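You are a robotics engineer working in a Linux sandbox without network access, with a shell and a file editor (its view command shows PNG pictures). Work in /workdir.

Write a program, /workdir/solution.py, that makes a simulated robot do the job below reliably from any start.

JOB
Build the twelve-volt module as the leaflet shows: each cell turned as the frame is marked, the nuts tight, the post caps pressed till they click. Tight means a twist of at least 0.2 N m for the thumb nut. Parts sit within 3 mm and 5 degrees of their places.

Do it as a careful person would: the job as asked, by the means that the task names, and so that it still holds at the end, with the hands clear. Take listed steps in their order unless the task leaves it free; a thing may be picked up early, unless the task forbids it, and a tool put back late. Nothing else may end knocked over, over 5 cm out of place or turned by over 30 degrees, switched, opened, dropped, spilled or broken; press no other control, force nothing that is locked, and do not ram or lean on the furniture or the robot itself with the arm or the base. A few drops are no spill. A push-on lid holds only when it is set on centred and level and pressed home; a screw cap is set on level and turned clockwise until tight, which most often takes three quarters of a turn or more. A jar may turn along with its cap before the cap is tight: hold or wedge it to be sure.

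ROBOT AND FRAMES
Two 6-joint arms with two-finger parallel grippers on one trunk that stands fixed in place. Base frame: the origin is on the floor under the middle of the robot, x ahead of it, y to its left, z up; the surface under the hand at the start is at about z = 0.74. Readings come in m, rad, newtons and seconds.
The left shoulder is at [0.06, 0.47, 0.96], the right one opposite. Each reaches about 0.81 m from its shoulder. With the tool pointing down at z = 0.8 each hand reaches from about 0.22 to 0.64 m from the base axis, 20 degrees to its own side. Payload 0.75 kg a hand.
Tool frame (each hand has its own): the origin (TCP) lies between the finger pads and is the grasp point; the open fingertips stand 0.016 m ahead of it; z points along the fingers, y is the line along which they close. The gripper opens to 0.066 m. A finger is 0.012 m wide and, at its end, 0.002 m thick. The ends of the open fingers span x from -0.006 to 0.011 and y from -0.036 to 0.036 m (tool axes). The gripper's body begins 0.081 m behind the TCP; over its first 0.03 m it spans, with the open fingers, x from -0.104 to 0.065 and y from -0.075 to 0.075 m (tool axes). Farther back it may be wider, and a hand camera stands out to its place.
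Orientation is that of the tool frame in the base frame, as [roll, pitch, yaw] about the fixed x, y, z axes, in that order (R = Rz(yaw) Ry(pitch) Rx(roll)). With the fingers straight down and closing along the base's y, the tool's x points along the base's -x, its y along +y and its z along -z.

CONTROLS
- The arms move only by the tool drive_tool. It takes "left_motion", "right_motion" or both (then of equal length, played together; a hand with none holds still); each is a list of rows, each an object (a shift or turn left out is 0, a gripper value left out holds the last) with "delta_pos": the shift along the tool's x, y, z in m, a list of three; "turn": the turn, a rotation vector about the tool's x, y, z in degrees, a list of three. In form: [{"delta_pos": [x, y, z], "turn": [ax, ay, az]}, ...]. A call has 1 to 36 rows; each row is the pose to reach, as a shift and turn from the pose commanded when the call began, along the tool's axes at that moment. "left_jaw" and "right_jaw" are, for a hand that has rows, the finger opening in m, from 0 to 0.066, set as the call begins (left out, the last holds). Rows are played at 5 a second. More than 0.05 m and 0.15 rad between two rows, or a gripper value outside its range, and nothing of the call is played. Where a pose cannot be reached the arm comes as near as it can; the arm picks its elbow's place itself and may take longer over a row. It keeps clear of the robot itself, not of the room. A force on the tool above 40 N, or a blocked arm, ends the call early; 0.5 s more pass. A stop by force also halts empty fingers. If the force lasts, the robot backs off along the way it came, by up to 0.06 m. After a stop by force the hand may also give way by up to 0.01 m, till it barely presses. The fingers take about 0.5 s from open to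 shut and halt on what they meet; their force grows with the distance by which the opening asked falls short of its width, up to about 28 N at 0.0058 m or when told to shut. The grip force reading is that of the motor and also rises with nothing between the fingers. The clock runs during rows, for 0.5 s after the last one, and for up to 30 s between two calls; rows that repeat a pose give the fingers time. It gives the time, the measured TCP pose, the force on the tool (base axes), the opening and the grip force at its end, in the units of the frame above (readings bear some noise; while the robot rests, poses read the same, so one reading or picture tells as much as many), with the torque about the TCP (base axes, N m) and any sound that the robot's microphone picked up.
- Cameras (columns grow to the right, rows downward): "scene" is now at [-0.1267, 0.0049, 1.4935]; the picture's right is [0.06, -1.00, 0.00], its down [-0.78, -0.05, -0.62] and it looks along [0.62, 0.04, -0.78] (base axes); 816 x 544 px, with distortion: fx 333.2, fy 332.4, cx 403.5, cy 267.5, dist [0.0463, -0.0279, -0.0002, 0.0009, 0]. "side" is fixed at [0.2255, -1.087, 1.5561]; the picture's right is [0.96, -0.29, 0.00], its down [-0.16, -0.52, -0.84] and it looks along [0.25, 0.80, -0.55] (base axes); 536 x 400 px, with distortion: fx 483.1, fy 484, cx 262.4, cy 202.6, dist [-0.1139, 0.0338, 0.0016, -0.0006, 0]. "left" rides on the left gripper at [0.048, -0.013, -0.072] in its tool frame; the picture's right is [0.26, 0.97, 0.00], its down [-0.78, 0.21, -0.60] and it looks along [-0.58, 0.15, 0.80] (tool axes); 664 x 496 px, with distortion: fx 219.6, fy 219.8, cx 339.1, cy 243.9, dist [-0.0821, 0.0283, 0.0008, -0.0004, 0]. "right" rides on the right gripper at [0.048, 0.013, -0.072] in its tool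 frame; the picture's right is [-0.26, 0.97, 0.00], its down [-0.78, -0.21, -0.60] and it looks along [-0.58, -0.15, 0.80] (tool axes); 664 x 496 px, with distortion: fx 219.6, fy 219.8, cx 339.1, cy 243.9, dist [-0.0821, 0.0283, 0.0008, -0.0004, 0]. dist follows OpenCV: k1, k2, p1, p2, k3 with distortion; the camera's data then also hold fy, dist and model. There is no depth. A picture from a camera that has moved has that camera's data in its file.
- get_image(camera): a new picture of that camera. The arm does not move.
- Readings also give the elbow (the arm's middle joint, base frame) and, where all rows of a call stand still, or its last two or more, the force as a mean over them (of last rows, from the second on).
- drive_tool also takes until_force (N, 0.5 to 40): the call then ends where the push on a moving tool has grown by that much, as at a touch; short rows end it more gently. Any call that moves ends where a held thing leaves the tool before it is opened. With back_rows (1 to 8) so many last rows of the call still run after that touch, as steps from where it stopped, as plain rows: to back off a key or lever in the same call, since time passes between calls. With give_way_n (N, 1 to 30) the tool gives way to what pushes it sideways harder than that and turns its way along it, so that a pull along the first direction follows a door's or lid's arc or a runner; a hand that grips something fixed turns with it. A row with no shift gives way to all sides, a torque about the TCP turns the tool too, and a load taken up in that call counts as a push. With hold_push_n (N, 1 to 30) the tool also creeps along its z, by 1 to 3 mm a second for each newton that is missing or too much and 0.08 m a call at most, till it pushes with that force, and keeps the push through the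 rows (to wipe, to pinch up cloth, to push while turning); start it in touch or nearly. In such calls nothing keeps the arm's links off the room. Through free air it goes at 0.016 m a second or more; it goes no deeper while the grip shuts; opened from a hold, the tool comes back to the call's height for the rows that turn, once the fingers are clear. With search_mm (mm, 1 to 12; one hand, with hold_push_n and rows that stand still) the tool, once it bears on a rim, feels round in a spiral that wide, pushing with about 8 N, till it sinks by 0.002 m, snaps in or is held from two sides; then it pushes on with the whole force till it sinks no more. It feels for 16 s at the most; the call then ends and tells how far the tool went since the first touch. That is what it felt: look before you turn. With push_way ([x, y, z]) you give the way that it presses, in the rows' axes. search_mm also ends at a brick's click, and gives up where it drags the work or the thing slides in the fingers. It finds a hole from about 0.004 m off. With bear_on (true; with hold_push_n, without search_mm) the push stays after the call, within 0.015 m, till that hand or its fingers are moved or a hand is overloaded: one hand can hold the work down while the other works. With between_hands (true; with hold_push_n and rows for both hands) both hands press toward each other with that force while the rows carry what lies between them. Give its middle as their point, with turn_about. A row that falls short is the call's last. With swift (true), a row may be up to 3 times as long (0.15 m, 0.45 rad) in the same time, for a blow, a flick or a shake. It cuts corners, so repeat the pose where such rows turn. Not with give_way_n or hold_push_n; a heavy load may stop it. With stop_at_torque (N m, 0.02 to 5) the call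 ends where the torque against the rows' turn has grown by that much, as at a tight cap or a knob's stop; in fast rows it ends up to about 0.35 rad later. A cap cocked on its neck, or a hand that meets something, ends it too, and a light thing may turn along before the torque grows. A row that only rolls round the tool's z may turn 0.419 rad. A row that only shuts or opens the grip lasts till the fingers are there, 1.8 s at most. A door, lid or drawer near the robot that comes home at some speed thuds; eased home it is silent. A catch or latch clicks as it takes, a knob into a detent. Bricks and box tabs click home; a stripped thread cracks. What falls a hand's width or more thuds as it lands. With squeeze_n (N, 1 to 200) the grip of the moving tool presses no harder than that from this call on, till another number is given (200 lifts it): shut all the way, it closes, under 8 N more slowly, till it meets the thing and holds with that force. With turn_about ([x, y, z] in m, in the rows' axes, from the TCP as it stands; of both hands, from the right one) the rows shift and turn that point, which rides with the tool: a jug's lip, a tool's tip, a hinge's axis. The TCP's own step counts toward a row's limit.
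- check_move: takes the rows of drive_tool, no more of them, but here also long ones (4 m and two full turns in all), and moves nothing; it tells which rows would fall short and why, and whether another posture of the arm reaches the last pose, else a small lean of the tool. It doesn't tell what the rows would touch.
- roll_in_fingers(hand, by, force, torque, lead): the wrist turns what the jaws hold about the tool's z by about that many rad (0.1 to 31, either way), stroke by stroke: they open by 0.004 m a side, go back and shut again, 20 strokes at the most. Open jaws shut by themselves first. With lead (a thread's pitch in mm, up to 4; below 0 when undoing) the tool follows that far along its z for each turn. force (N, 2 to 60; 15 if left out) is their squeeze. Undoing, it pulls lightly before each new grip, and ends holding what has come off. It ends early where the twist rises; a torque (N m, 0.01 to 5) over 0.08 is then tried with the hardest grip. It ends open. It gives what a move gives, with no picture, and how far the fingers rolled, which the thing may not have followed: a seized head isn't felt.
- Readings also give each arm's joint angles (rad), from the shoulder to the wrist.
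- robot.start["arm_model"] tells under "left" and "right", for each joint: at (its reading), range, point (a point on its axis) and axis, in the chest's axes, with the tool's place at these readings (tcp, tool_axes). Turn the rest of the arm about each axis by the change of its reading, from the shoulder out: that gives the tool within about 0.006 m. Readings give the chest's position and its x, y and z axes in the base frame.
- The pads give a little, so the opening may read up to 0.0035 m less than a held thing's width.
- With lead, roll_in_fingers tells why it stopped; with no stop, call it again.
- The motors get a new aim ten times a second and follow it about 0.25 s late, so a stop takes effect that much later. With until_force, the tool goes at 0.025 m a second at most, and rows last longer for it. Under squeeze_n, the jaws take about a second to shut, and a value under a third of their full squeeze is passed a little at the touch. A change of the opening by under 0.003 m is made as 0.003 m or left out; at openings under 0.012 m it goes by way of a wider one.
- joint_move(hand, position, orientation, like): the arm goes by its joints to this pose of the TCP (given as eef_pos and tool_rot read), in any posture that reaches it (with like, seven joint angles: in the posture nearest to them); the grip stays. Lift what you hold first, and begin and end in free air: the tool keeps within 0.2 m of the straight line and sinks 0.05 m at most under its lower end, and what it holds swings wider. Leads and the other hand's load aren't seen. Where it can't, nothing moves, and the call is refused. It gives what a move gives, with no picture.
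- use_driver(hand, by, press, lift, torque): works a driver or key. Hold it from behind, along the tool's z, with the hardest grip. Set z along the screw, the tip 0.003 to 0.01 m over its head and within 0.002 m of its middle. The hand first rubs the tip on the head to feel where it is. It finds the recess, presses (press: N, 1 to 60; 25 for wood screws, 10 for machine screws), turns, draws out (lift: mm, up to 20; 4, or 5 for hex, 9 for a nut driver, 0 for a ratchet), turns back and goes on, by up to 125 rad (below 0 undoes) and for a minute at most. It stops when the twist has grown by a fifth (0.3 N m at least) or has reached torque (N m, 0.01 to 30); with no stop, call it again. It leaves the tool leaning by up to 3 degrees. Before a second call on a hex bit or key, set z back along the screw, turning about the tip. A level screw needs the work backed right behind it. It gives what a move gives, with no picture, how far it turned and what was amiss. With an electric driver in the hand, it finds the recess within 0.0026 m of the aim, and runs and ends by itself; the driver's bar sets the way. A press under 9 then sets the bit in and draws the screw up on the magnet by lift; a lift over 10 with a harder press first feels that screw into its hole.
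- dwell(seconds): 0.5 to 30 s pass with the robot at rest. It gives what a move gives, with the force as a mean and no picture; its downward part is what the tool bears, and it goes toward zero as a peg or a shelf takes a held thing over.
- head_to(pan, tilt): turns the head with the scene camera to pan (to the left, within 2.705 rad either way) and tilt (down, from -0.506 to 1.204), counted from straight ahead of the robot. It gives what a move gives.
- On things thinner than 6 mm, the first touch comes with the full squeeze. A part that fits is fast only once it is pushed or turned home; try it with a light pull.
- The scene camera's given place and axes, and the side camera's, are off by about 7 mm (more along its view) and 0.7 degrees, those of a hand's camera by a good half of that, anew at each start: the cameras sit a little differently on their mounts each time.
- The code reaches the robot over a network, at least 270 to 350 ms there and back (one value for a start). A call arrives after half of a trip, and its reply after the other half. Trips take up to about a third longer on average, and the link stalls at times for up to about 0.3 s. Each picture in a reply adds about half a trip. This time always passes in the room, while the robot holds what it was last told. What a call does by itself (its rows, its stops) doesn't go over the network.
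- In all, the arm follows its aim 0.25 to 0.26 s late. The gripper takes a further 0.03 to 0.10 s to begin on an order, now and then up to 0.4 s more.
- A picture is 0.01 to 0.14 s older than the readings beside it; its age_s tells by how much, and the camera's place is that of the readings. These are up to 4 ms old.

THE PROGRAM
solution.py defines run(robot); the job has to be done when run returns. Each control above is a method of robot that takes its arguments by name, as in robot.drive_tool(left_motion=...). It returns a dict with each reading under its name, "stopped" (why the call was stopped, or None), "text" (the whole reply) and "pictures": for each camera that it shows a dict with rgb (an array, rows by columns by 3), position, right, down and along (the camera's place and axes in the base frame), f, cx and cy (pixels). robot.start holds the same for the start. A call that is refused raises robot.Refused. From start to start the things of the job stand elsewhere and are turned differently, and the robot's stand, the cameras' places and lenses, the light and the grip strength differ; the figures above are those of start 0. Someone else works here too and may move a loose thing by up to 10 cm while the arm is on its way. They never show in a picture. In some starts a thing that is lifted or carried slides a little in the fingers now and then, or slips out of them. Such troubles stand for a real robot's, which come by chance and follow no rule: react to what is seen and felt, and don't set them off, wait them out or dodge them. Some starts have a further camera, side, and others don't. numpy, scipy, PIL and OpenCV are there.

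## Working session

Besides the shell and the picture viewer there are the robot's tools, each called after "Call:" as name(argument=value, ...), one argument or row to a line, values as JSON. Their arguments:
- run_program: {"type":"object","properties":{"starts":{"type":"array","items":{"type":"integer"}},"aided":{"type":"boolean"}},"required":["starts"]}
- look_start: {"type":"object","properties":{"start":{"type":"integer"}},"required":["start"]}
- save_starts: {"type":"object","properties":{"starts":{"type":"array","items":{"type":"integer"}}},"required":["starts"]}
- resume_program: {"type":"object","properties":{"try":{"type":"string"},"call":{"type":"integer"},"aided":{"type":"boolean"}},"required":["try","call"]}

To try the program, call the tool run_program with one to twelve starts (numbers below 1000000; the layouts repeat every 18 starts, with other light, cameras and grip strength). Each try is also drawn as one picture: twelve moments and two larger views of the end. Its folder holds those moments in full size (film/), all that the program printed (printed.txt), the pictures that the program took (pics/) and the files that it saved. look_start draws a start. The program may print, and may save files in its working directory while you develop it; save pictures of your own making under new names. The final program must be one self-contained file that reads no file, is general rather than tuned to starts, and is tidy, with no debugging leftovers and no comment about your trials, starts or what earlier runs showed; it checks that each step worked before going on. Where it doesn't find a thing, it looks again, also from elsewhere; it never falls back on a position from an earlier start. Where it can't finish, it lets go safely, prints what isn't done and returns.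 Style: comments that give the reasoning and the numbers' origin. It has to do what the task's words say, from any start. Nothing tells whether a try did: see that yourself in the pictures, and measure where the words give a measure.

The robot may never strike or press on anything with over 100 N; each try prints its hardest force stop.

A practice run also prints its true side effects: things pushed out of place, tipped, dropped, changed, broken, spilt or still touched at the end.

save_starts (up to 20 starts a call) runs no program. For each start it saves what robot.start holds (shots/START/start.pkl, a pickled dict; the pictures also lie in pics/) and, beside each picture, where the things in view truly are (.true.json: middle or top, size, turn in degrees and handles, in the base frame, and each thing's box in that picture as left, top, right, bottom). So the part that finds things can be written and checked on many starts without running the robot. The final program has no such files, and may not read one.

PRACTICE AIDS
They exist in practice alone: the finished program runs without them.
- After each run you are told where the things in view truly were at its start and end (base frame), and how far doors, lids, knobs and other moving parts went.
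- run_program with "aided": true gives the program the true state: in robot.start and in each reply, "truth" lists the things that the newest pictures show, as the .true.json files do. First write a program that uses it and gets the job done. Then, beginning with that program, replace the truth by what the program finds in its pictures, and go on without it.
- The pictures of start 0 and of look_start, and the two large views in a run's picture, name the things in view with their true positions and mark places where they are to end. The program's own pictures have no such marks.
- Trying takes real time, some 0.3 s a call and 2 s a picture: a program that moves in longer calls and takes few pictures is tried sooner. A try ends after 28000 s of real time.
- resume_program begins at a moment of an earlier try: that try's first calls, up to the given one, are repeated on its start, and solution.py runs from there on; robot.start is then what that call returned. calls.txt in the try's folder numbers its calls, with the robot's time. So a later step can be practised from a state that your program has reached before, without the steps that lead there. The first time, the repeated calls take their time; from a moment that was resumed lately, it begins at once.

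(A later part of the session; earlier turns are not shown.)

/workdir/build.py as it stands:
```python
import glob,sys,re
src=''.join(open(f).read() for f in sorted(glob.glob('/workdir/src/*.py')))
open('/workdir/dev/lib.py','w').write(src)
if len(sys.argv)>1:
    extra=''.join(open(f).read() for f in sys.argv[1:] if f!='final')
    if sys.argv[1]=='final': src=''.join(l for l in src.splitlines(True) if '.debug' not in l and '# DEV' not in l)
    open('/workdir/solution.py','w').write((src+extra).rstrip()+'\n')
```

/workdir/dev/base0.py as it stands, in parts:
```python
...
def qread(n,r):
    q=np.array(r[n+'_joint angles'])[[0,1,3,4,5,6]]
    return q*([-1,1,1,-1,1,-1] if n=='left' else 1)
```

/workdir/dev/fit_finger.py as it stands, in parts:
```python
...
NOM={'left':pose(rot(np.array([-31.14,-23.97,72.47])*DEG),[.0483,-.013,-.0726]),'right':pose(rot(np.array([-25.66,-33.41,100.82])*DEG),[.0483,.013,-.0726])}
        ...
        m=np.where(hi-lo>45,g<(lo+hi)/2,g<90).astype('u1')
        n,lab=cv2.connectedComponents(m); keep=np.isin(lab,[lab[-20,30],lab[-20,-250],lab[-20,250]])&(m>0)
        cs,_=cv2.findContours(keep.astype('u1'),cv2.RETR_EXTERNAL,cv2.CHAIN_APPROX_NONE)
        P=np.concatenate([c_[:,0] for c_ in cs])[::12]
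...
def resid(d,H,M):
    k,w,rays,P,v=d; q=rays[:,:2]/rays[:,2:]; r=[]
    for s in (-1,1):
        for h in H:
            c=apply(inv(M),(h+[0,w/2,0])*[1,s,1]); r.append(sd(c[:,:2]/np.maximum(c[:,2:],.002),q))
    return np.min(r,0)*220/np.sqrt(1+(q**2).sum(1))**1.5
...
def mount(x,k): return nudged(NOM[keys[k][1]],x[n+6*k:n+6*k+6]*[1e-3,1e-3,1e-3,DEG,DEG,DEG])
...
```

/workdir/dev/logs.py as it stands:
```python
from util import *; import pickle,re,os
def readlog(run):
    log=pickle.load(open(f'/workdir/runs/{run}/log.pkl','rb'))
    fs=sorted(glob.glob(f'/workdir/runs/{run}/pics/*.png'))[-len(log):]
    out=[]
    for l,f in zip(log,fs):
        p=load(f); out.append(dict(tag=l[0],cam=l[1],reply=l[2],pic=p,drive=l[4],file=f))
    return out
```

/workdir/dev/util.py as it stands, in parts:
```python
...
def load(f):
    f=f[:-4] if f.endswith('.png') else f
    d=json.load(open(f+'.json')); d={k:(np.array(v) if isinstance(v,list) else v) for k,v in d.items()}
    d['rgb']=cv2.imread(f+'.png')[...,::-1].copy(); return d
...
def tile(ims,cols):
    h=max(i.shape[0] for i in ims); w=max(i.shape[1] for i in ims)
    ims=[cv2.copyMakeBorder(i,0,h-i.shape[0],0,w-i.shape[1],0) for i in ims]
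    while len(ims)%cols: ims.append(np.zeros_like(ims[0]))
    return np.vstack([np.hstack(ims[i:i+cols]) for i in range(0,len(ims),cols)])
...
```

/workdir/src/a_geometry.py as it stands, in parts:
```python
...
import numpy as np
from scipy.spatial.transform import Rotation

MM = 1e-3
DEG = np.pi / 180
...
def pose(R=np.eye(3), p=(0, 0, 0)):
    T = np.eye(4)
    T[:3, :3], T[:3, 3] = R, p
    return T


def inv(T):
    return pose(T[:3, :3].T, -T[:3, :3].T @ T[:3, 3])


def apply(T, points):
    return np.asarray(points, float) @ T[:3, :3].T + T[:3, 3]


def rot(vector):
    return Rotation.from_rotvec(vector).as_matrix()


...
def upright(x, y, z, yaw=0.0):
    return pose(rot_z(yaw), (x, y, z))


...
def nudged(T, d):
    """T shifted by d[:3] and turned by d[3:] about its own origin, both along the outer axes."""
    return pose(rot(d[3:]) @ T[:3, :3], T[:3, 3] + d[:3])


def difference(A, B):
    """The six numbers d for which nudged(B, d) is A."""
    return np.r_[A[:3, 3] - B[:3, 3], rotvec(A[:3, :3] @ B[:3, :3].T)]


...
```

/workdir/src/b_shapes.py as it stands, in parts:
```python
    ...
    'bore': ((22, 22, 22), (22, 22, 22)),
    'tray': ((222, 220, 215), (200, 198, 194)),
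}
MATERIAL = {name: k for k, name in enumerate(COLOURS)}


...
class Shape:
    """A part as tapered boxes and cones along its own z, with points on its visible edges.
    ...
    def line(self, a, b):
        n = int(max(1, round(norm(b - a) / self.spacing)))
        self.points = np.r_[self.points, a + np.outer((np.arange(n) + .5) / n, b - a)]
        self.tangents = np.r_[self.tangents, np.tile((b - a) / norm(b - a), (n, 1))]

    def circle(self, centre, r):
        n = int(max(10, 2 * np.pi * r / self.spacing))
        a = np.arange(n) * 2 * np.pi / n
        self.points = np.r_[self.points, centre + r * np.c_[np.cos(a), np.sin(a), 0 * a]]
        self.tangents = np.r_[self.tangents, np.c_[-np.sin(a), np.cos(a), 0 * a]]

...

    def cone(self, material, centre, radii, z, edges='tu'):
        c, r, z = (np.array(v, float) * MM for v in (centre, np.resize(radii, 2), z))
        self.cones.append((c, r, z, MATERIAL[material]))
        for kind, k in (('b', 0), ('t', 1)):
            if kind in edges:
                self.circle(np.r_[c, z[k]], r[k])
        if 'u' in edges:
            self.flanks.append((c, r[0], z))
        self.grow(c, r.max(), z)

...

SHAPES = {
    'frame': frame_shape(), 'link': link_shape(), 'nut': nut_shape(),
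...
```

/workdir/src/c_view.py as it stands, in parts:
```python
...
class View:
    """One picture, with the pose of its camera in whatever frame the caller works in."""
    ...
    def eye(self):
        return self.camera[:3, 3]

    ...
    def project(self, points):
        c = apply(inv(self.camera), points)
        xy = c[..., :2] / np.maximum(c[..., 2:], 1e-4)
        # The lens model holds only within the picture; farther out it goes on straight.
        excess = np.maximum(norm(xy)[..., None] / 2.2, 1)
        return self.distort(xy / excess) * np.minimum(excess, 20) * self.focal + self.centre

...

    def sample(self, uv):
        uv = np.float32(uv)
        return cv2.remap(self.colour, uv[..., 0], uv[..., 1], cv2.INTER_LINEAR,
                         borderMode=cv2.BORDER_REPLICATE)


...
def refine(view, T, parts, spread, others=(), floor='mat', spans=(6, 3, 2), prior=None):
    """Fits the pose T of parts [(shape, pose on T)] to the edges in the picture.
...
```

```bash
cd /workdir/dev && cat > an1.py <<'E'
from util import *; from base0 import *; import pickle,sys
for s in (0,3):
    log=pickle.load(open(f'../runs/008_start{s}/log.pkl','rb')); prev=None; last=None
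    for e in log:
        n=e['cam']; q=qread(n,e['drive']); 
        f=[t['centre'] for t in e.get('truth') or [] if 'frame' in t['name']]
        if f and f!=last: print('   frame',f,e['drive']['time'],e['drive'][n+'_eef_pos']); last=f
        if prev is not None and s==3 and n=='left': print(e['tag'][:4],'dqc',np.round((e['qc']-prev['qc'])*1e3).astype(int),'dq',np.round((q-qread(n,prev['drive']))*1e3).astype(int),'err',np.round((q-e['qc'])*1e3).astype(int))
        prev=e
E
python3 an1.py
```

```text
   frame [[0.538, 0.013, 0.762]] 7.9 [0.3569, 0.3032, 0.9242]
   frame [[0.599, 0.03, 0.763]] 109.1 [0.4143, 0.0946, 0.8367]
   frame [[0.611, 0.034, 0.762]] 112.1 [0.4143, 0.0943, 0.8369]
   frame [[0.519, 0.04, 0.762]] 7.8 [0.3566, 0.3039, 0.9263]
jaw dqc [0 0 0 0 0 0] dq [ 0  6 -3 -2  0  0] err [ 4  5 12 -1  2  3]
jaw dqc [0 0 0 0 0 0] dq [ 0  0  0  0 -2  0] err [ 4  5 12 -1  0  3]
roll dqc [-354  640 -818   81   21 -382] dq [-358  640 -817   79   23 -380] err [ 0  6 12 -3  1  4]
roll dqc [  0   0   0   0   0 698] dq [  0   2  -4   5   0 687] err [ 0  8  8  2  1 -7]
roll dqc [  0   0   0   0   0 698] dq [  0   3  -5   1   3 700] err [ 0 11  3  3  4 -5]
roll dqc [   0    0    0    0    0 -698] dq [   0    0    0   -3    0 -686] err [ 0 11  3  0  4  7]
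roll dqc [   0    0    0    0    0 -698] dq [  -2    2    4    0   -5 -700] err [-2 13  7  0 -1  5]
roll dqc [   0    0    0    0    0 -698] dq [   0    0    0   -2   -2 -701] err [-2 13  7 -2 -3  2]
roll dqc [   0    0    0    0    0 -698] dq [   0    0    0    2    2 -697] err [-2 13  7  0 -1  4]
roll dqc [ -89   22 -176    0  154 1308] dq [ -85   18 -173   -3  152 1302] err [ 2  9 10 -3 -3 -2]
roll dqc [  0   0   0   0   0 698] dq [ -2   1  -5   1   5 697] err [ 0 10  5 -2  2 -3]
roll dqc [  0   0   0   0   0 698] dq [  0   2   3   0  -5 700] err [ 0 12  8 -2 -3 -1]
roll dqc [   0    0    0    0    0 -698] dq [   0    2   -2    4   -2 -693] err [ 0 14  6  2 -5  4]
roll dqc [   0    0    0    0    0 -698] dq [   0    0    0    0    0 -698] err [ 0 14  6  2 -5  4]
roll dqc [   0    0    0    0    0 -698] dq [   0    0    0   -2    2 -695] err [ 0 14  6  0 -3  7]
roll dqc [   0    0    0    0    0 -698] dq [   0    0    0    0   -2 -700] err [ 0 14  6  0 -5  5]
pose dqc [ 223 -183  264    0  -81 2928] dq [ 220 -152  262    0  -77 2920] err [-3 45  4  0 -1 -3]
pose dqc [ -14   34   72    3 -542 -627] dq [  -9   -2   75   -3 -543 -616] err [ 2  9  7 -6 -2  8]
pose dqc [ -161   117    -6   739  -226 -1082] dq [ -162   114     2   736  -225 -1079] err [ 1  6 15 -9 -1 11]
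pose dqc [-271   30 -218 -408  605 -135] dq [-270   26 -213 -400  601 -144] err [ 3  2 20 -1 -5  2]
pose dqc [ 558 -859 1124 -334 -130 1518] dq [ 553 -831 1101 -335 -128 1513] err [-2 31 -2 -2 -3 -4]
pose dqc [  105   831 -1205  -318   222   855] dq [  103   806 -1190  -310   224   853] err [-4  6 13  6 -1 -5]
pose dqc [ -35 -170  175  432  281 -439] dq [ -30 -130  164  427  277 -433] err [ 2 46  2  1 -5  1]
step dqc [ -317    57   161  -114  -351 -1274] dq [ -316    17   159  -115  -338 -1272] err [2 6 0 0 8 3]
step dqc [-5  8  5  5 -3 -3] dq [-5  5  3  3 -7 -5] err [ 3  3 -2 -2  4  1]
step dqc [-1 15  6  2 -4 -2] dq [ 0 16  9  0 -6  0] err [ 3  4  1 -4  2  3]
step dqc [-3  5  5  2 -2 -4] dq [-2  5  2  0  0  0] err [ 4  4 -2 -5  4  7]
step dqc [-2 11 11  5 -4 -3] dq [-3  9 14  9 -7 -5] err [ 3  3  1 -2  1  5]
step dqc [-2  5 11  3 -1 -4] dq [-4  9  9  5 -1 -7] err [ 1  7 -1  0  1  2]
step dqc [-4 13 10  1 -3 -3] dq [-3 10 10 -1 -2 -4] err [ 2  4 -1 -1  2  1]
step dqc [ 3 -7 -9 -3  3  4] dq [ 0  2 -5  1  0  0] err [-1 12  4  3 -1 -3]
step dqc [  1 -17  -8  -4   2   4] dq [ 1  0 -4 -7  5  4] err [-1 29  7  0  3 -4]
step dqc [ 2 -4 -9 -5  5  3] dq [ 2  0 -7 -7  2  5] err [-1 33 10 -2  0 -2]
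step dqc [ 2 -2 -7 -4  5  2] dq [ 0  0 -7  0  7  2] err [-3 35 10  2  2 -2]
step dqc [  2 -13  -9  -5   1   3] dq [  2  -2 -10  -5   0   3] err [-2 46  9  2  1 -2]
step dqc [  5 -10  -7  -1   4   5] dq [  3 -10  -4  -1   3   5] err [-4 46 12  2  0 -2]
step dqc [ 2 16 -3  5 -1  5] dq [ 2 -2 -3  0 -1  0] err [-4 28 12 -3  0 -6]
step dqc [ 1  9 -4  4 -1  3] dq [ 2  0 -2  8  0  4] err [-4 19 14  1  2 -5]
step dqc [ 1  7 -5  1 -4  2] dq [ 0  0 -7  0  0  3] err [-4 13 13  0  5 -4]
step dqc [ 4 14 -5  5 -4  4] dq [  5   3  -2   0 -13   4] err [-3  2 16 -5 -4 -5]
step dqc [ 2 12 -3  5 -2  2] dq [ 4 14 -5  5 -1 10] err [-1  4 14 -5 -3  4]
step dqc [ 1  7 -9  4 -1  2] dq [ 1  7 -7  4  1  2] err [-1  4 16 -5 -1  3]
step dqc [ -3 -17   8  -2   3  -2] dq [ 0  2 -1  2  7  0] err [ 2 23  6 -1  3  5]
step dqc [-1 -6  4 -2  2 -3] dq [ 0 -2  0  0 -1  0] err [ 3 27  3  1  0  9]
step dqc [ -5 -16   9  -4   3  -5] dq [ -7   0  12  -2   0 -12] err [ 1 43  6  4 -3  2]
step dqc [ -4 -11   2  -3   2  -1] dq [-5 -3  0 -2  7 -4] err [ 0 51  4  5  2 -1]
step dqc [ -3 -16   4  -4   3  -1] dq [ -2 -14   0  -3   5   0] err [ 1 53  0  6  4  0]
step dqc [-5 -9  4 -5  1 -4] dq [-3 -9  0 -9  3 -2] err [ 4 53 -4  2  6  3]
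step dqc [ 5 -9 11 -4  4 -3] dq [  0 -14  14  -3   0  -3] err [-1 48 -1  2  2  3]
step dqc [ 2 -9 10 -2  5 -4] dq [  2 -12  17  -4   0   0] err [-1 46  6  0 -4  7]
step dqc [  2 -13   5  -2   3  -1] dq [ 3 -9  0 -2  6  0] err [-1 50  1  0 -1  8]
step dqc [  3 -19   4  -4   3  -2] dq [  2 -21   2  -3   1  -3] err [-1 48 -1  1 -2  6]
step dqc [ 5 -2  4 -5  2 -5] dq [ 5 -3  7 -9  0 -4] err [-1 48  2 -2 -4  7]
step dqc [  4 -16   7  -2   4  -1] dq [  4 -16   3   0   7  -3] err [-1 48 -2  0 -2  5]
step dqc [-1  6 -7  2 -4  4] dq [ 0 -2  4  0 -7  0] err [ 0 40  8 -2 -4  1]
step dqc [-5 15 -7  2 -4  2] dq [ 0  0 -2  2  2  1] err [ 5 25 13 -2  2  0]
step dqc [-1 19 -6  4 -3  4] dq [-2  0 -5  2 -3  2] err [ 4  6 15 -5  2 -1]
step dqc [-1  5 -8  3 -1  5] dq [ -2   9 -16   5   1   7] err [ 3  9  6 -3  5  1]
step dqc [-1 11 -3  4 -2  1] dq [-2 11 -3  5 -1  2] err [ 2  9  6 -2  6  1]
step dqc [-1  5 -3  3 -3  5] dq [-1  3 -2  2  0  0] err [ 2  7  7 -3  8 -4]
step dqc [-5 19 -1  1 -2 -1] dq [-4 16  0  3 -6  1] err [ 3  4  8 -1  5 -2]
step dqc [-3  7 -4  2 -1 -4] dq [-3  5 -2  0 -5 -1] err [ 3  2 10 -3  1  1]
step dqc [-4 13 -2  3 -4 -1] dq [-4 16  0  5  0  0] err [ 3  6 12 -1  5  3]
step dqc [-2  3 -2  2 -3 -3] dq [-2  3 -5  0  0  0] err [ 3  6  9 -3  7  6]
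step dqc [-5  8 -1  5 -1 -1] dq [-3  4 -2  0 -9 -2] err [ 5  2  8 -7 -1  5]
step dqc [-5 15 -4  1 -2 -2] dq [-9 17 -2  9  2 -3] err [ 1  4 11  1  4  4]
step dqc [  5 -13  -2  -1   3  -1] dq [  0   2 -10   0   7  -2] err [-4 19  3  2  8  3]
step dqc [  4 -13  -2  -4   4  -5] dq [ 4  0  0 -2 -2 -7] err [-3 32  4  4  1  1]
step dqc [  4 -14  -3  -1   1  -5] dq [ 7 -2 -2 -5  0 -2] err [ 0 44  5  0  1  4]
step dqc [  4 -19  -5  -4   1  -1] dq [  3 -16   0  -3   4   0] err [-1 47 10  1  4  5]
step dqc [  2 -12  -7  -3   3  -3] dq [ 2 -8 -5 -5  0 -2] err [-1 51 11 -1  1  7]
step dqc [  5 -10  -9  -1   2  -3] dq [  3 -13  -9   0   2  -8] err [-3 48 12  0  1  2]
step dqc [ 5 14  7 -1 -1  2] dq [ 7 -3  0 -2  1  0] err [-1 32  5 -1  2  0]
step dqc [ 1 20  1 -2 -1  4] dq [ 0  0  2  0 -1  0] err [-3 12  5  1  2 -3]
step dqc [ 1  3  2 -2 -3  4] dq [0 0 0 0 1 0] err [-3  9  4  3  7 -8]
step dqc [ 2  7  9 -4 -1  4] dq [ 2  2  7 -5 -5 12] err [-3  4  1  2  3  0]
step dqc [ 5  5  7 -2 -2  3] dq [ 5  5  9 -4 -3  3] err [-3  3  3  0  2  0]
step dqc [ 3 11  6 -2 -4  2] dq [ 4 10  5  0 -6  2] err [-2  3  2  2  0  0]
step dqc [ -1 -11  -5   4   3  -1] dq [0 0 0 2 4 0] err [ 0 13  7  0  1  1]
step dqc [-5 -3 -9  5  5 -4] dq [-2  2 -5  2  5 -2] err [ 2 19 11 -3  1  3]
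step dqc [ -1 -10  -5   4   2  -4] dq [-2  0 -5  7  2 -3] err [ 1 28 11  1  0  3]
step dqc [-2 -8 -6  3  1 -5] dq [ 0 -2 -7 -2  0  0] err [ 3 35 11 -4 -1  9]
step dqc [ -4 -17  -5   5   4  -5] dq [-3 -1 -4  5  2 -4] err [ 4 51 11 -4 -3 10]
step dqc [ -2 -11  -5   4   2  -1] dq [ -4 -13  -9   3   5  -3] err [ 2 48  7 -5  0  8]
dwel dqc [0 0 0 0 0 0] dq [ 0 -1  0  2  0  0] err [ 2 47  7 -3  0  8]
dwel dqc [0 0 0 0 0 0] dq [ 0 -2 -1  0  0  0] err [ 2 45  6 -3  0  8]
dwel dqc [0 0 0 0 0 0] dq [ 0 -2  0  0  0  0] err [ 2 43  6 -3  0  8]
dwel dqc [0 0 0 0 0 0] dq [ 0 -2  0  0 -2  0] err [ 2 41  6 -3 -2  8]
```

```bash
cd /workdir/dev && cat > fit_finger2.py <<'E'
from logs import *; from lib import *; import pickle
from fit_finger import data,keys,NOM,sd
x0,_=pickle.load(open('finger.pkl','rb')); import fit_finger as ff
mt=x0[22:].reshape(-1,6)
def hulls(p):
    xa,xb,t, xa2,ya2,yo2, xb2,yb2, cx,cz,cr,ly0,ly1,ls, bx0,bx1,by0,by1,by2,zb,rz,rx,za,yb,bx2=p
    wedge=[(xa,0,16),(xb,yb,16+za),(xa,t,16),(xb,t,16+za),(xa2,ya2,-50),(xa2,yo2,-50),(xb2,yb2,-50),(xb2+8,yo2,-50),(xb2+rx,yb2+.5,rz),(0,yb2+.5,rz)]
    a=np.linspace(-60,120,10)*DEG
    lobe=[(cx+cr*np.cos(k),y+ls*cr*np.sin(k),cz+cr*np.sin(k)) for k in a for y,ls in ((ly0,-.1),(ly1,ls))]+[(10,ly0+1,-58),(10,ly1,-58)]
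    base=[(x,y,-57.5) for x in (bx0,bx1) for y in (by0,by1)]+[(x,y,zb) for x in (bx2,bx1) for y in (by0,by2)]
    return [np.array(h)*MM for h in (wedge,lobe,base)]
p0=np.array([8.98,-.42,2.5,24,6.5,27.4,-23.5,6.3, 20.7,-50,8.7,7,24.6,-.13, -16.7,20.4,7.2,26.2,26.9,-84.6,-58.2,1,0,0,-16.7]); n=len(p0)
D=[]
for d in data:
    r=ff.resid(d,ff.hulls(x0[:22]),ff.mount(x0,d[0])); k=np.flatnonzero(np.abs(r)<6)[::2]; D.append((d[0],d[1],d[2][k],d[3][k],d[4]))
M=lambda m,k: nudged(NOM[keys[k][1]],m*[1e-3,1e-3,1e-3,DEG,DEG,DEG])
p=p0.copy()
for it in range(14):
    N=n+mt.size; A=np.zeros((N,N)); b=np.zeros(N); H=hulls(p); Hs=[hulls(p+.02*np.eye(n)[j]) for j in range(n)]; rs=[]
    for d in D:
        k=d[0]; r=ff.resid(d,H,M(mt[k],k)); J=np.zeros((len(r),N))
        for j in range(n): J[:,j]=(ff.resid(d,Hs[j],M(mt[k],k))-r)/.02
        for j in range(6): J[:,n+6*k+j]=(ff.resid(d,H,M(mt[k]+.01*np.eye(6)[j],k))-r)/.01
        w=1/(1+(r/(1.5 if it<5 else .5))**2)*.3; A+=(J.T*w)@J; b-=(J.T*w)@r; rs+=list(r)
    sg=np.r_[np.full(n,3.),np.tile([3,3,3,.4,.4,.4],len(mt))]; A+=np.diag(sg**-2); b-=np.r_[p-p0,mt.ravel()]/sg**2
    st=np.linalg.solve(A+np.diag(np.r_[np.full(n,3.),np.zeros(N-n)]),b); p+=st[:n]; mt=mt+st[n:].reshape(-1,6); print(it,np.median(np.abs(rs)),np.abs(st).max())
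print(p.round(2).tolist()); print(mt,mt.mean(0),mt.std(0))
for h in hulls(p): print((h*1e3).round(1).tolist())
pickle.dump((p,mt,keys),open('finger2.pkl','wb'))
ims=[]
for d in [D[i] for i in (0,3,7,9,14,18)]:
    im=d[4].rgb[...,::-1].copy(); r=ff.resid(d,hulls(p),M(mt[d[0]],d[0]))
    for q,e in zip(d[3],r): cv2.circle(im,tuple(np.round(q).astype(int)),2,(0,255,255) if abs(e)<.5 else (0,0,255) if e>0 else (255,80,0),-1)
    ims.append(im[150:])
cv2.imwrite('../pics/m.png',tile(ims,2))
E
time python3 fit_finger2.py
```

```text
Traceback (most recent call last):
  File "/workdir/dev/fit_finger2.py", line 19, in <module>
    N=n+mt.size; A=np.zeros((N,N)); b=np.zeros(N); H=hulls(p); Hs=[hulls(p+.02*np.eye(n)[j]) for j in range(n)]; rs=[]
                                                     ~~~~~^^^
  File "/workdir/dev/fit_finger2.py", line 9, in hulls
    lobe=[(cx+cr*np.cos(k),y+ls*cr*np.sin(k),cz+cr*np.sin(k)) for k in a for y,ls in ((ly0,-.1),(ly1,ls))]+[(10,ly0+1,-58),(10,ly1,-58)]
                                                                                                     ^^
UnboundLocalError: cannot access local variable 'ls' where it is not associated with a value

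real	0m5.714s
user	0m5.553s
sys	0m0.493s
```

View /workdir/pics/m.png

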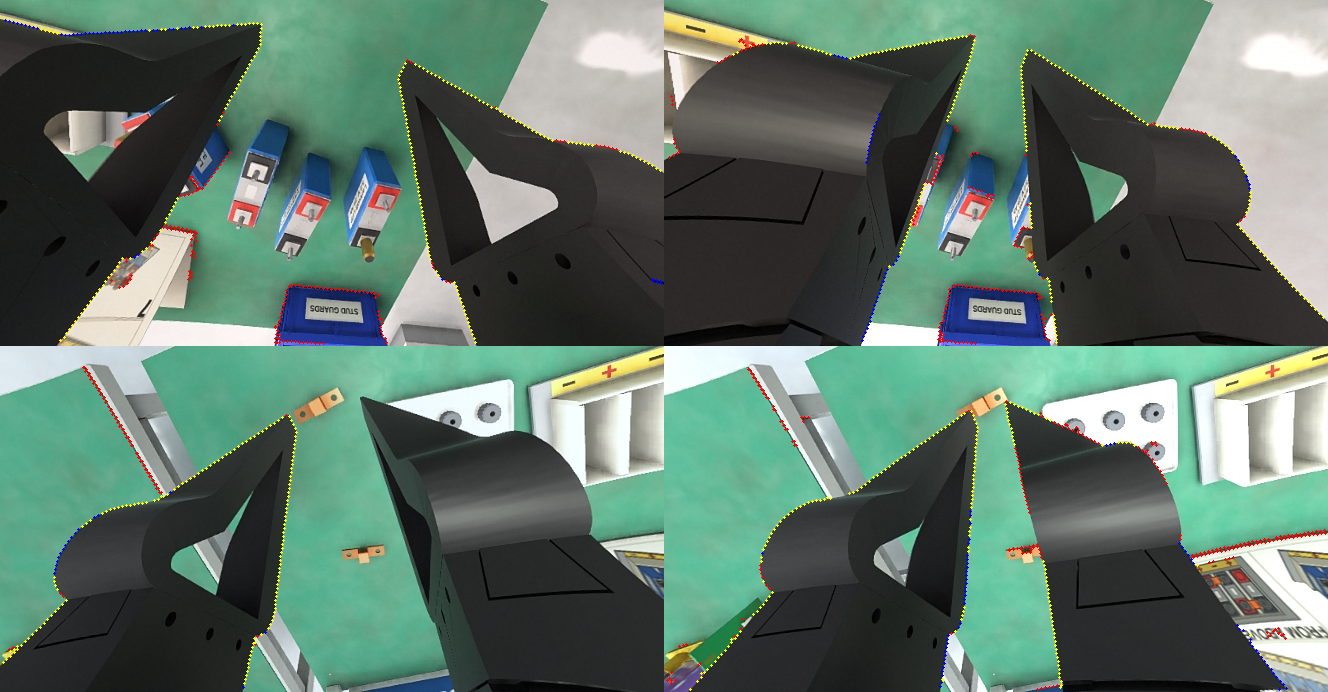

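```bash
cd /workdir/dev && sed -i 's/y+ls\*cr\*np.sin(k),cz+cr\*np.sin(k)) for k in a for y,ls in/y+sl*cr*np.sin(k),cz+cr*np.sin(k)) for k in a for y,sl in/' fit_finger2.py && sed -i 's/keep=np.isin(lab,\[lab\[-20,30\],lab\[-20,-250\],lab\[-20,250\]\])&(m>0)/keep=(np.bincount(lab.ravel())>20000)[lab]\&(m>0)/; s/cv2.RETR_EXTERNAL/cv2.RETR_LIST/' fit_finger.py && time python3 fit_finger2.py
```

```text
0 0.6056745937176788 1.6953767050365425
1 0.3824246453603156 0.9746907448779005
2 0.36042746902598854 0.351720134329422
3 0.3593558575076867 0.21543560761820119
4 0.35929083704424136 0.23495337637909502
5 0.35947803884498675 0.24301212525465002
6 0.30434239522116935 0.13863070549087736
7 0.2833148204396604 0.09383219872941631
8 0.2749045989632206 0.07246095279391455
9 0.2717290922019202 0.0584224252010103
10 0.2700254726370961 0.0555748491497548
11 0.26944327314018834 0.055072524392884147
12 0.2680085544040065 0.047374290580025
13 0.2680590797397263 0.05082429667380278
[9.55, -0.31, 2.12, 22.51, 6.83, 31.12, -25.09, 6.87, 17.88, -49.01, 10.26, 8.25, 26.61, 0.01, -18.1, 19.73, 7.8, 27.23, 27.06, -84.74, -57.39, 1.13, 0.83, 0.02, -18.06]
[[-1.1814  3.1752 -0.9068 -0.3047  0.0828 -0.1612]
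 [ 5.3327  5.4117 -0.4216 -0.3444 -0.1025 -0.3752]
 [-3.4074  0.3212 -1.9756 -0.0701  0.1375 -0.3825]
 [ 4.6136  3.1706 -1.0516 -0.0421  0.193  -0.4617]
 [-0.8784  4.467   2.117  -0.0518 -0.294  -0.1666]
 [ 3.5142  2.8353 -1.2523  0.0561 -0.1506 -0.1466]
 [-0.9461 -0.1053  1.4049  0.1295 -0.1329  0.0124]
 [ 5.4208 -0.6254 -1.559   0.171   0.1332 -0.104 ]
 [ 6.1981 -0.5454 -4.9587  0.0941  0.1675  0.3562]
 [ 2.4341  0.022  -5.9674  0.0543  0.5608  0.4009]
 [ 0.5195 -0.2564  1.0349 -0.1402 -0.3881 -0.5274]
 [-2.4034 -0.2784  7.9467 -0.1445  0.2198  0.0588]] [ 1.6013  1.466  -0.4658 -0.0494  0.0356 -0.1247] [3.2371 2.0931 3.3946 0.1563 0.2491 0.2841]
[[9.5, 0.0, 16.0], [-0.3, 0.0, 16.8], [9.5, 2.1, 16.0], [-0.3, 2.1, 16.8], [22.5, 6.8, -50.0], [22.5, 31.1, -50.0], [-25.1, 6.9, -50.0], [-17.1, 31.1, -50.0], [-24.0, 7.4, -57.4], [0.0, 7.4, -57.4]]
[[23.0, 9.1, -57.9], [23.0, 26.6, -57.9], [25.7, 8.9, -55.6], [25.7, 26.6, -55.6], [27.5, 8.6, -52.5], [27.5, 26.6, -52.5], [28.1, 8.2, -49.0], [28.1, 26.6, -49.0], [27.5, 7.9, -45.5], [27.5, 26.6, -45.5], [25.7, 7.6, -42.4], [25.7, 26.6, -42.4], [23.0, 7.4, -40.1], [23.0, 26.7, -40.1], [19.7, 7.2, -38.9], [19.7, 26.7, -38.9], [16.1, 7.2, -38.9], [16.1, 26.7, -38.9], [12.7, 7.4, -40.1], [12.7, 26.7, -40.1], [10.0, 9.2, -58.0], [10.0, 26.6, -58.0]]
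[[-18.1, 7.8, -57.5], [-18.1, 27.2, -57.5], [19.7, 7.8, -57.5], [19.7, 27.2, -57.5], [-18.1, 7.8, -84.7], [-18.1, 27.1, -84.7], [19.7, 7.8, -84.7], [19.7, 27.1, -84.7]]
real	0m17.106s
user	0m27.636s
sys	0m0.478s
```

```bash
cd /workdir && python3 - <<'E'
import re
p='src/b_shapes.py'; s=open(p).read()
s=s.replace("""    'tray': ((222, 220, 215), (200, 198, 194)),
""","""    'tray': ((222, 220, 215), (200, 198, 194)),
    'finger': ((42, 44, 44), (42, 44, 44)),
    'shade': ((95, 95, 85), (95, 95, 85)),
""")
s=s.replace('''    def cone(self, material''','''    def hull(self, material, corners):
        faces = ConvexHull(corners).equations
        self.boxes.append((faces[:, :3], -faces[:, 3], MATERIAL[material], ()))
        self.low = np.minimum(self.low, corners.min(0))
        self.high = np.maximum(self.high, corners.max(0))

    def cone(self, material''')
s=s.replace('''SHAPES = {''','''# The finger on the tool's +y side with the jaws shut, as three convex pieces: the wedge, the
# round lobe under the camera and the root. Fitted to its outline in the hand cameras' pictures.
FINGER = [MM * np.array(corners, float) for corners in (
    [(9.5, 0, 16), (-.3, 0, 16.8), (9.5, 2.1, 16), (-.3, 2.1, 16.8), (22.5, 6.8, -50),
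     (22.5, 31.1, -50), (-25.1, 6.9, -50), (-17.1, 31.1, -50), (-24, 7.4, -57.4), (0, 7.4, -57.4)],
    [(17.9 + 10.3 * np.cos(a), y, -49 + 10.3 * np.sin(a))
     for a in np.arange(12) * 30 * DEG for y in (7.5, 26.6)],
    list(itertools.product((-18.1, 19.7), (7.8, 27.2), (-57.5, -85))))]


def finger_shape(side):
    s, wedge = Shape(spacing=1.5), FINGER[0] * [1, side, 1]
    s.hull('finger', wedge)
    # Only the front half of the long edges, which the lobe never hides.
    for a, b, share in ((0, 1, 1), (2, 3, 1), (1, 6, .7), (2, 5, .55), (0, 4, .55)):
        s.line(wedge[a], wedge[a] + share * (wedge[b] - wedge[a]))
    return s


SHAPES = {
    'finger -': finger_shape(-1), 'finger +': finger_shape(1),''')
open(p,'w').write(s)
p='src/a_geometry.py'; s=open(p).read()
s=s.replace("from scipy.spatial.transform","from scipy.spatial import ConvexHull\nfrom scipy.spatial.transform")
open(p,'w').write(s)
p='src/c_view.py'; s=open(p).read()
s=s.replace('''    def sample(self, uv):''','''    def hide_fingers(self, tool, width, margin=2):
        """Marks the pixels that the fingers cover, with a margin in pixels."""
        self.hidden[:] = 0
        for side, corners in itertools.product((-1, 1), FINGER):
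            c = apply(inv(self.camera) @ tool, (corners + [0, width / 2, 0]) * [1, side, 1])
            c[:, 2] = np.maximum(c[:, 2], 2 * MM)
            rim = c[ConvexHull(c[:, :2] / c[:, 2:]).vertices]
            rim = np.linspace(rim, np.roll(rim, -1, 0), 12, axis=1).reshape(-1, 3)
            uv = self.project(apply(self.camera, rim))
            cv2.fillPoly(self.hidden, [np.int32(np.round(uv))], 1)
        self.hidden = cv2.dilate(self.hidden, np.ones((2 * margin + 1,) * 2, np.uint8))

    def sample(self, uv):''')
open(p,'w').write(s)
E
python3 build.py
cat > dev/viz.py <<'E'
import cv2,numpy as np
def overlay(view,fits,s=3,pad=15,box=None):
    pts=np.concatenate([f.debug[0] for f in fits if hasattr(f,'debug')] or [np.array([[330,240.]])])
    x0,y0=np.maximum(pts.min(0)-pad,0).astype(int); x1,y1=np.minimum(pts.max(0)+pad,view.size).astype(int)
    if box: x0,y0,x1,y1=box
    if s>20: s=s/max(x1-x0,y1-y0)
    im=view.rgb[y0:y1,x0:x1,::-1].copy(); h=view.hidden[y0:y1,x0:x1]>0; im[h]=im[h]*.7+np.array([60,0,40])
    im=cv2.resize(im,None,fx=s,fy=s,interpolation=cv2.INTER_CUBIC)
    for f in fits:
        if not hasattr(f,'debug'): continue
        for p,c in zip(f.debug[0],f.debug[1]):
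            q=tuple(np.round(((p-[x0,y0]+.5)*s-.5)*8).astype(int))
            cv2.circle(im,q,18,(0,0,0) if c else (255,0,255),-1,cv2.LINE_AA,3); cv2.circle(im,q,8,(255,255,255) if c else (255,0,255),-1,cv2.LINE_AA,3)
    return im
E
cat > dev/t2.py <<'E'
from logs import *; from lib import *; from viz import *; import pickle
NOM={'left':pose(rot(np.array([-31.14,-23.97,72.47])*DEG),[.0483,-.013,-.0726]),'right':pose(rot(np.array([-25.66,-33.41,100.82])*DEG),[.0483,.013,-.0726])}
def fingers(w): return [(SHAPES['finger -'],upright(0,-w/2,0)),(SHAPES['finger +'],upright(0,w/2,0))]
def calib(items,c,ims=None):
    T=np.eye(4); C=np.diag(np.array([.004,.004,.004,.007,.007,.007])**2); out=[]
    for pic,w in items:
        v=View(pic,NOM[c]); f=refine(v,T,fingers(w),C,spans=(24,12,5,2) if not out else (5,2)); T,C=f.T,f.covariance; out.append(round(f.support,2))
        if ims is not None: v.hide_fingers(T,w); ims.append(overlay(v,[f],1.2,box=(60,150,660,496)))
    return inv(T)@NOM[c],out,C
if __name__=='__main__':
  p,mt,keys=pickle.load(open('finger2.pkl','rb')); ims=[]
  for (s,c),m in zip(keys,mt):
    J=[l for l in readlog(f'007_start{s}') if l['tag']=='jaw' and l['cam']==c]
    M,o,C=calib([(J[k]['pic'],J[k]['drive'][c+'_width']) for k in (0,1,3)],c,ims if s==1 else None)
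    M2=nudged(NOM[c],m*[1e-3,1e-3,1e-3,DEG,DEG,DEG])
    print(s,c,difference(M,NOM[c])*[1e3,1e3,1e3,57,57,57],o,(inv(M2)@M)[:3,3]*0+(M@inv(M2))[:3,3]*1e3,np.sqrt(np.diag(C))[:3]*1e3)
  cv2.imwrite('../pics/m.png',tile(ims,2))
E
cd dev && python3 t2.py
```

```text
1 left [-1.0393  2.8591 -1.4721 -0.417   0.0422 -0.2836] [np.float64(0.99), np.float64(1.0), np.float64(0.98)] [ 0.1115 -0.0673 -0.6185] [0.0522 0.0367 0.1432]
1 right [ 5.2696  5.9865 -0.7215 -0.1787 -0.1133 -0.1162] [np.float64(0.99), np.float64(1.0), np.float64(0.98)] [ 0.0068  0.1234 -0.3639] [0.0658 0.0434 0.1546]
2 left [-3.2911 -0.0065 -2.4321 -0.1569  0.0911 -0.5177] [np.float64(1.0), np.float64(1.0), np.float64(1.0)] [ 0.0876 -0.1052 -0.5119] [0.0509 0.0351 0.145 ]
2 right [ 4.6606  3.41   -1.498   0.0274  0.2127 -0.3808] [np.float64(0.99), np.float64(1.0), np.float64(0.93)] [ 0.0958  0.0769 -0.4472] [0.0635 0.0437 0.1527]
3 left [-0.8266  4.238   1.7443 -0.1426 -0.3183 -0.2562] [np.float64(0.99), np.float64(0.98), np.float64(1.0)] [ 0.0337 -0.0411 -0.4078] [0.0498 0.0357 0.1343]
3 right [ 3.5825  3.1119 -1.8012  0.0945 -0.1467 -0.0263] [np.float64(1.0), np.float64(1.0), np.float64(1.0)] [ 0.1056  0.1179 -0.557 ] [0.0609 0.0419 0.1512]
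5 left [-0.9116 -0.4311  0.9619  0.0127 -0.1301 -0.1167] [np.float64(1.0), np.float64(0.95), np.float64(0.96)] [ 0.0672 -0.0736 -0.4681] [0.0528 0.0373 0.1413]
5 right [ 5.4755 -0.22   -1.9947  0.2742  0.1258  0.0693] [np.float64(1.0), np.float64(1.0), np.float64(1.0)] [ 0.0835  0.107  -0.4653] [0.0628 0.0394 0.1521]
8 left [ 6.1717 -0.623  -5.0331  0.0465  0.1519  0.3606] [np.float64(0.93), np.float64(1.0), np.float64(1.0)] [-0.048  -0.0195 -0.0998] [0.0667 0.0415 0.1637]
8 right [ 2.523   0.3083 -6.5503  0.0872  0.5849  0.5204] [np.float64(0.98), np.float64(0.98), np.float64(0.99)] [ 0.154   0.1321 -0.5666] [0.0641 0.0399 0.1664]
13 left [ 0.4458 -0.3312  0.6994 -0.1289 -0.3368 -0.5908] [np.float64(1.0), np.float64(1.0), np.float64(0.93)] [ 0.0034 -0.0319 -0.2909] [0.0542 0.0382 0.1419]
13 right [-2.3654  0.0637  7.511  -0.0541  0.2144  0.2202] [np.float64(0.98), np.float64(1.0), np.float64(0.93)] [ 0.0698  0.1101 -0.4592] [0.0485 0.0348 0.123 ]
```

```bash
cd /workdir/dev && python3 -c "
from logs import *
ims=[]
for s in (1,2,3,5,8,13):
  l=readlog(f'007_start{s}')[0]
  ims.append(cv2.resize(l['pic']['rgb'][110:370,170:670,::-1],None,fx=1.7,fy=1.7,interpolation=cv2.INTER_CUBIC))
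cv2.imwrite('../pics/m.png',tile(ims,2))
"
```

```text
(no output)
```

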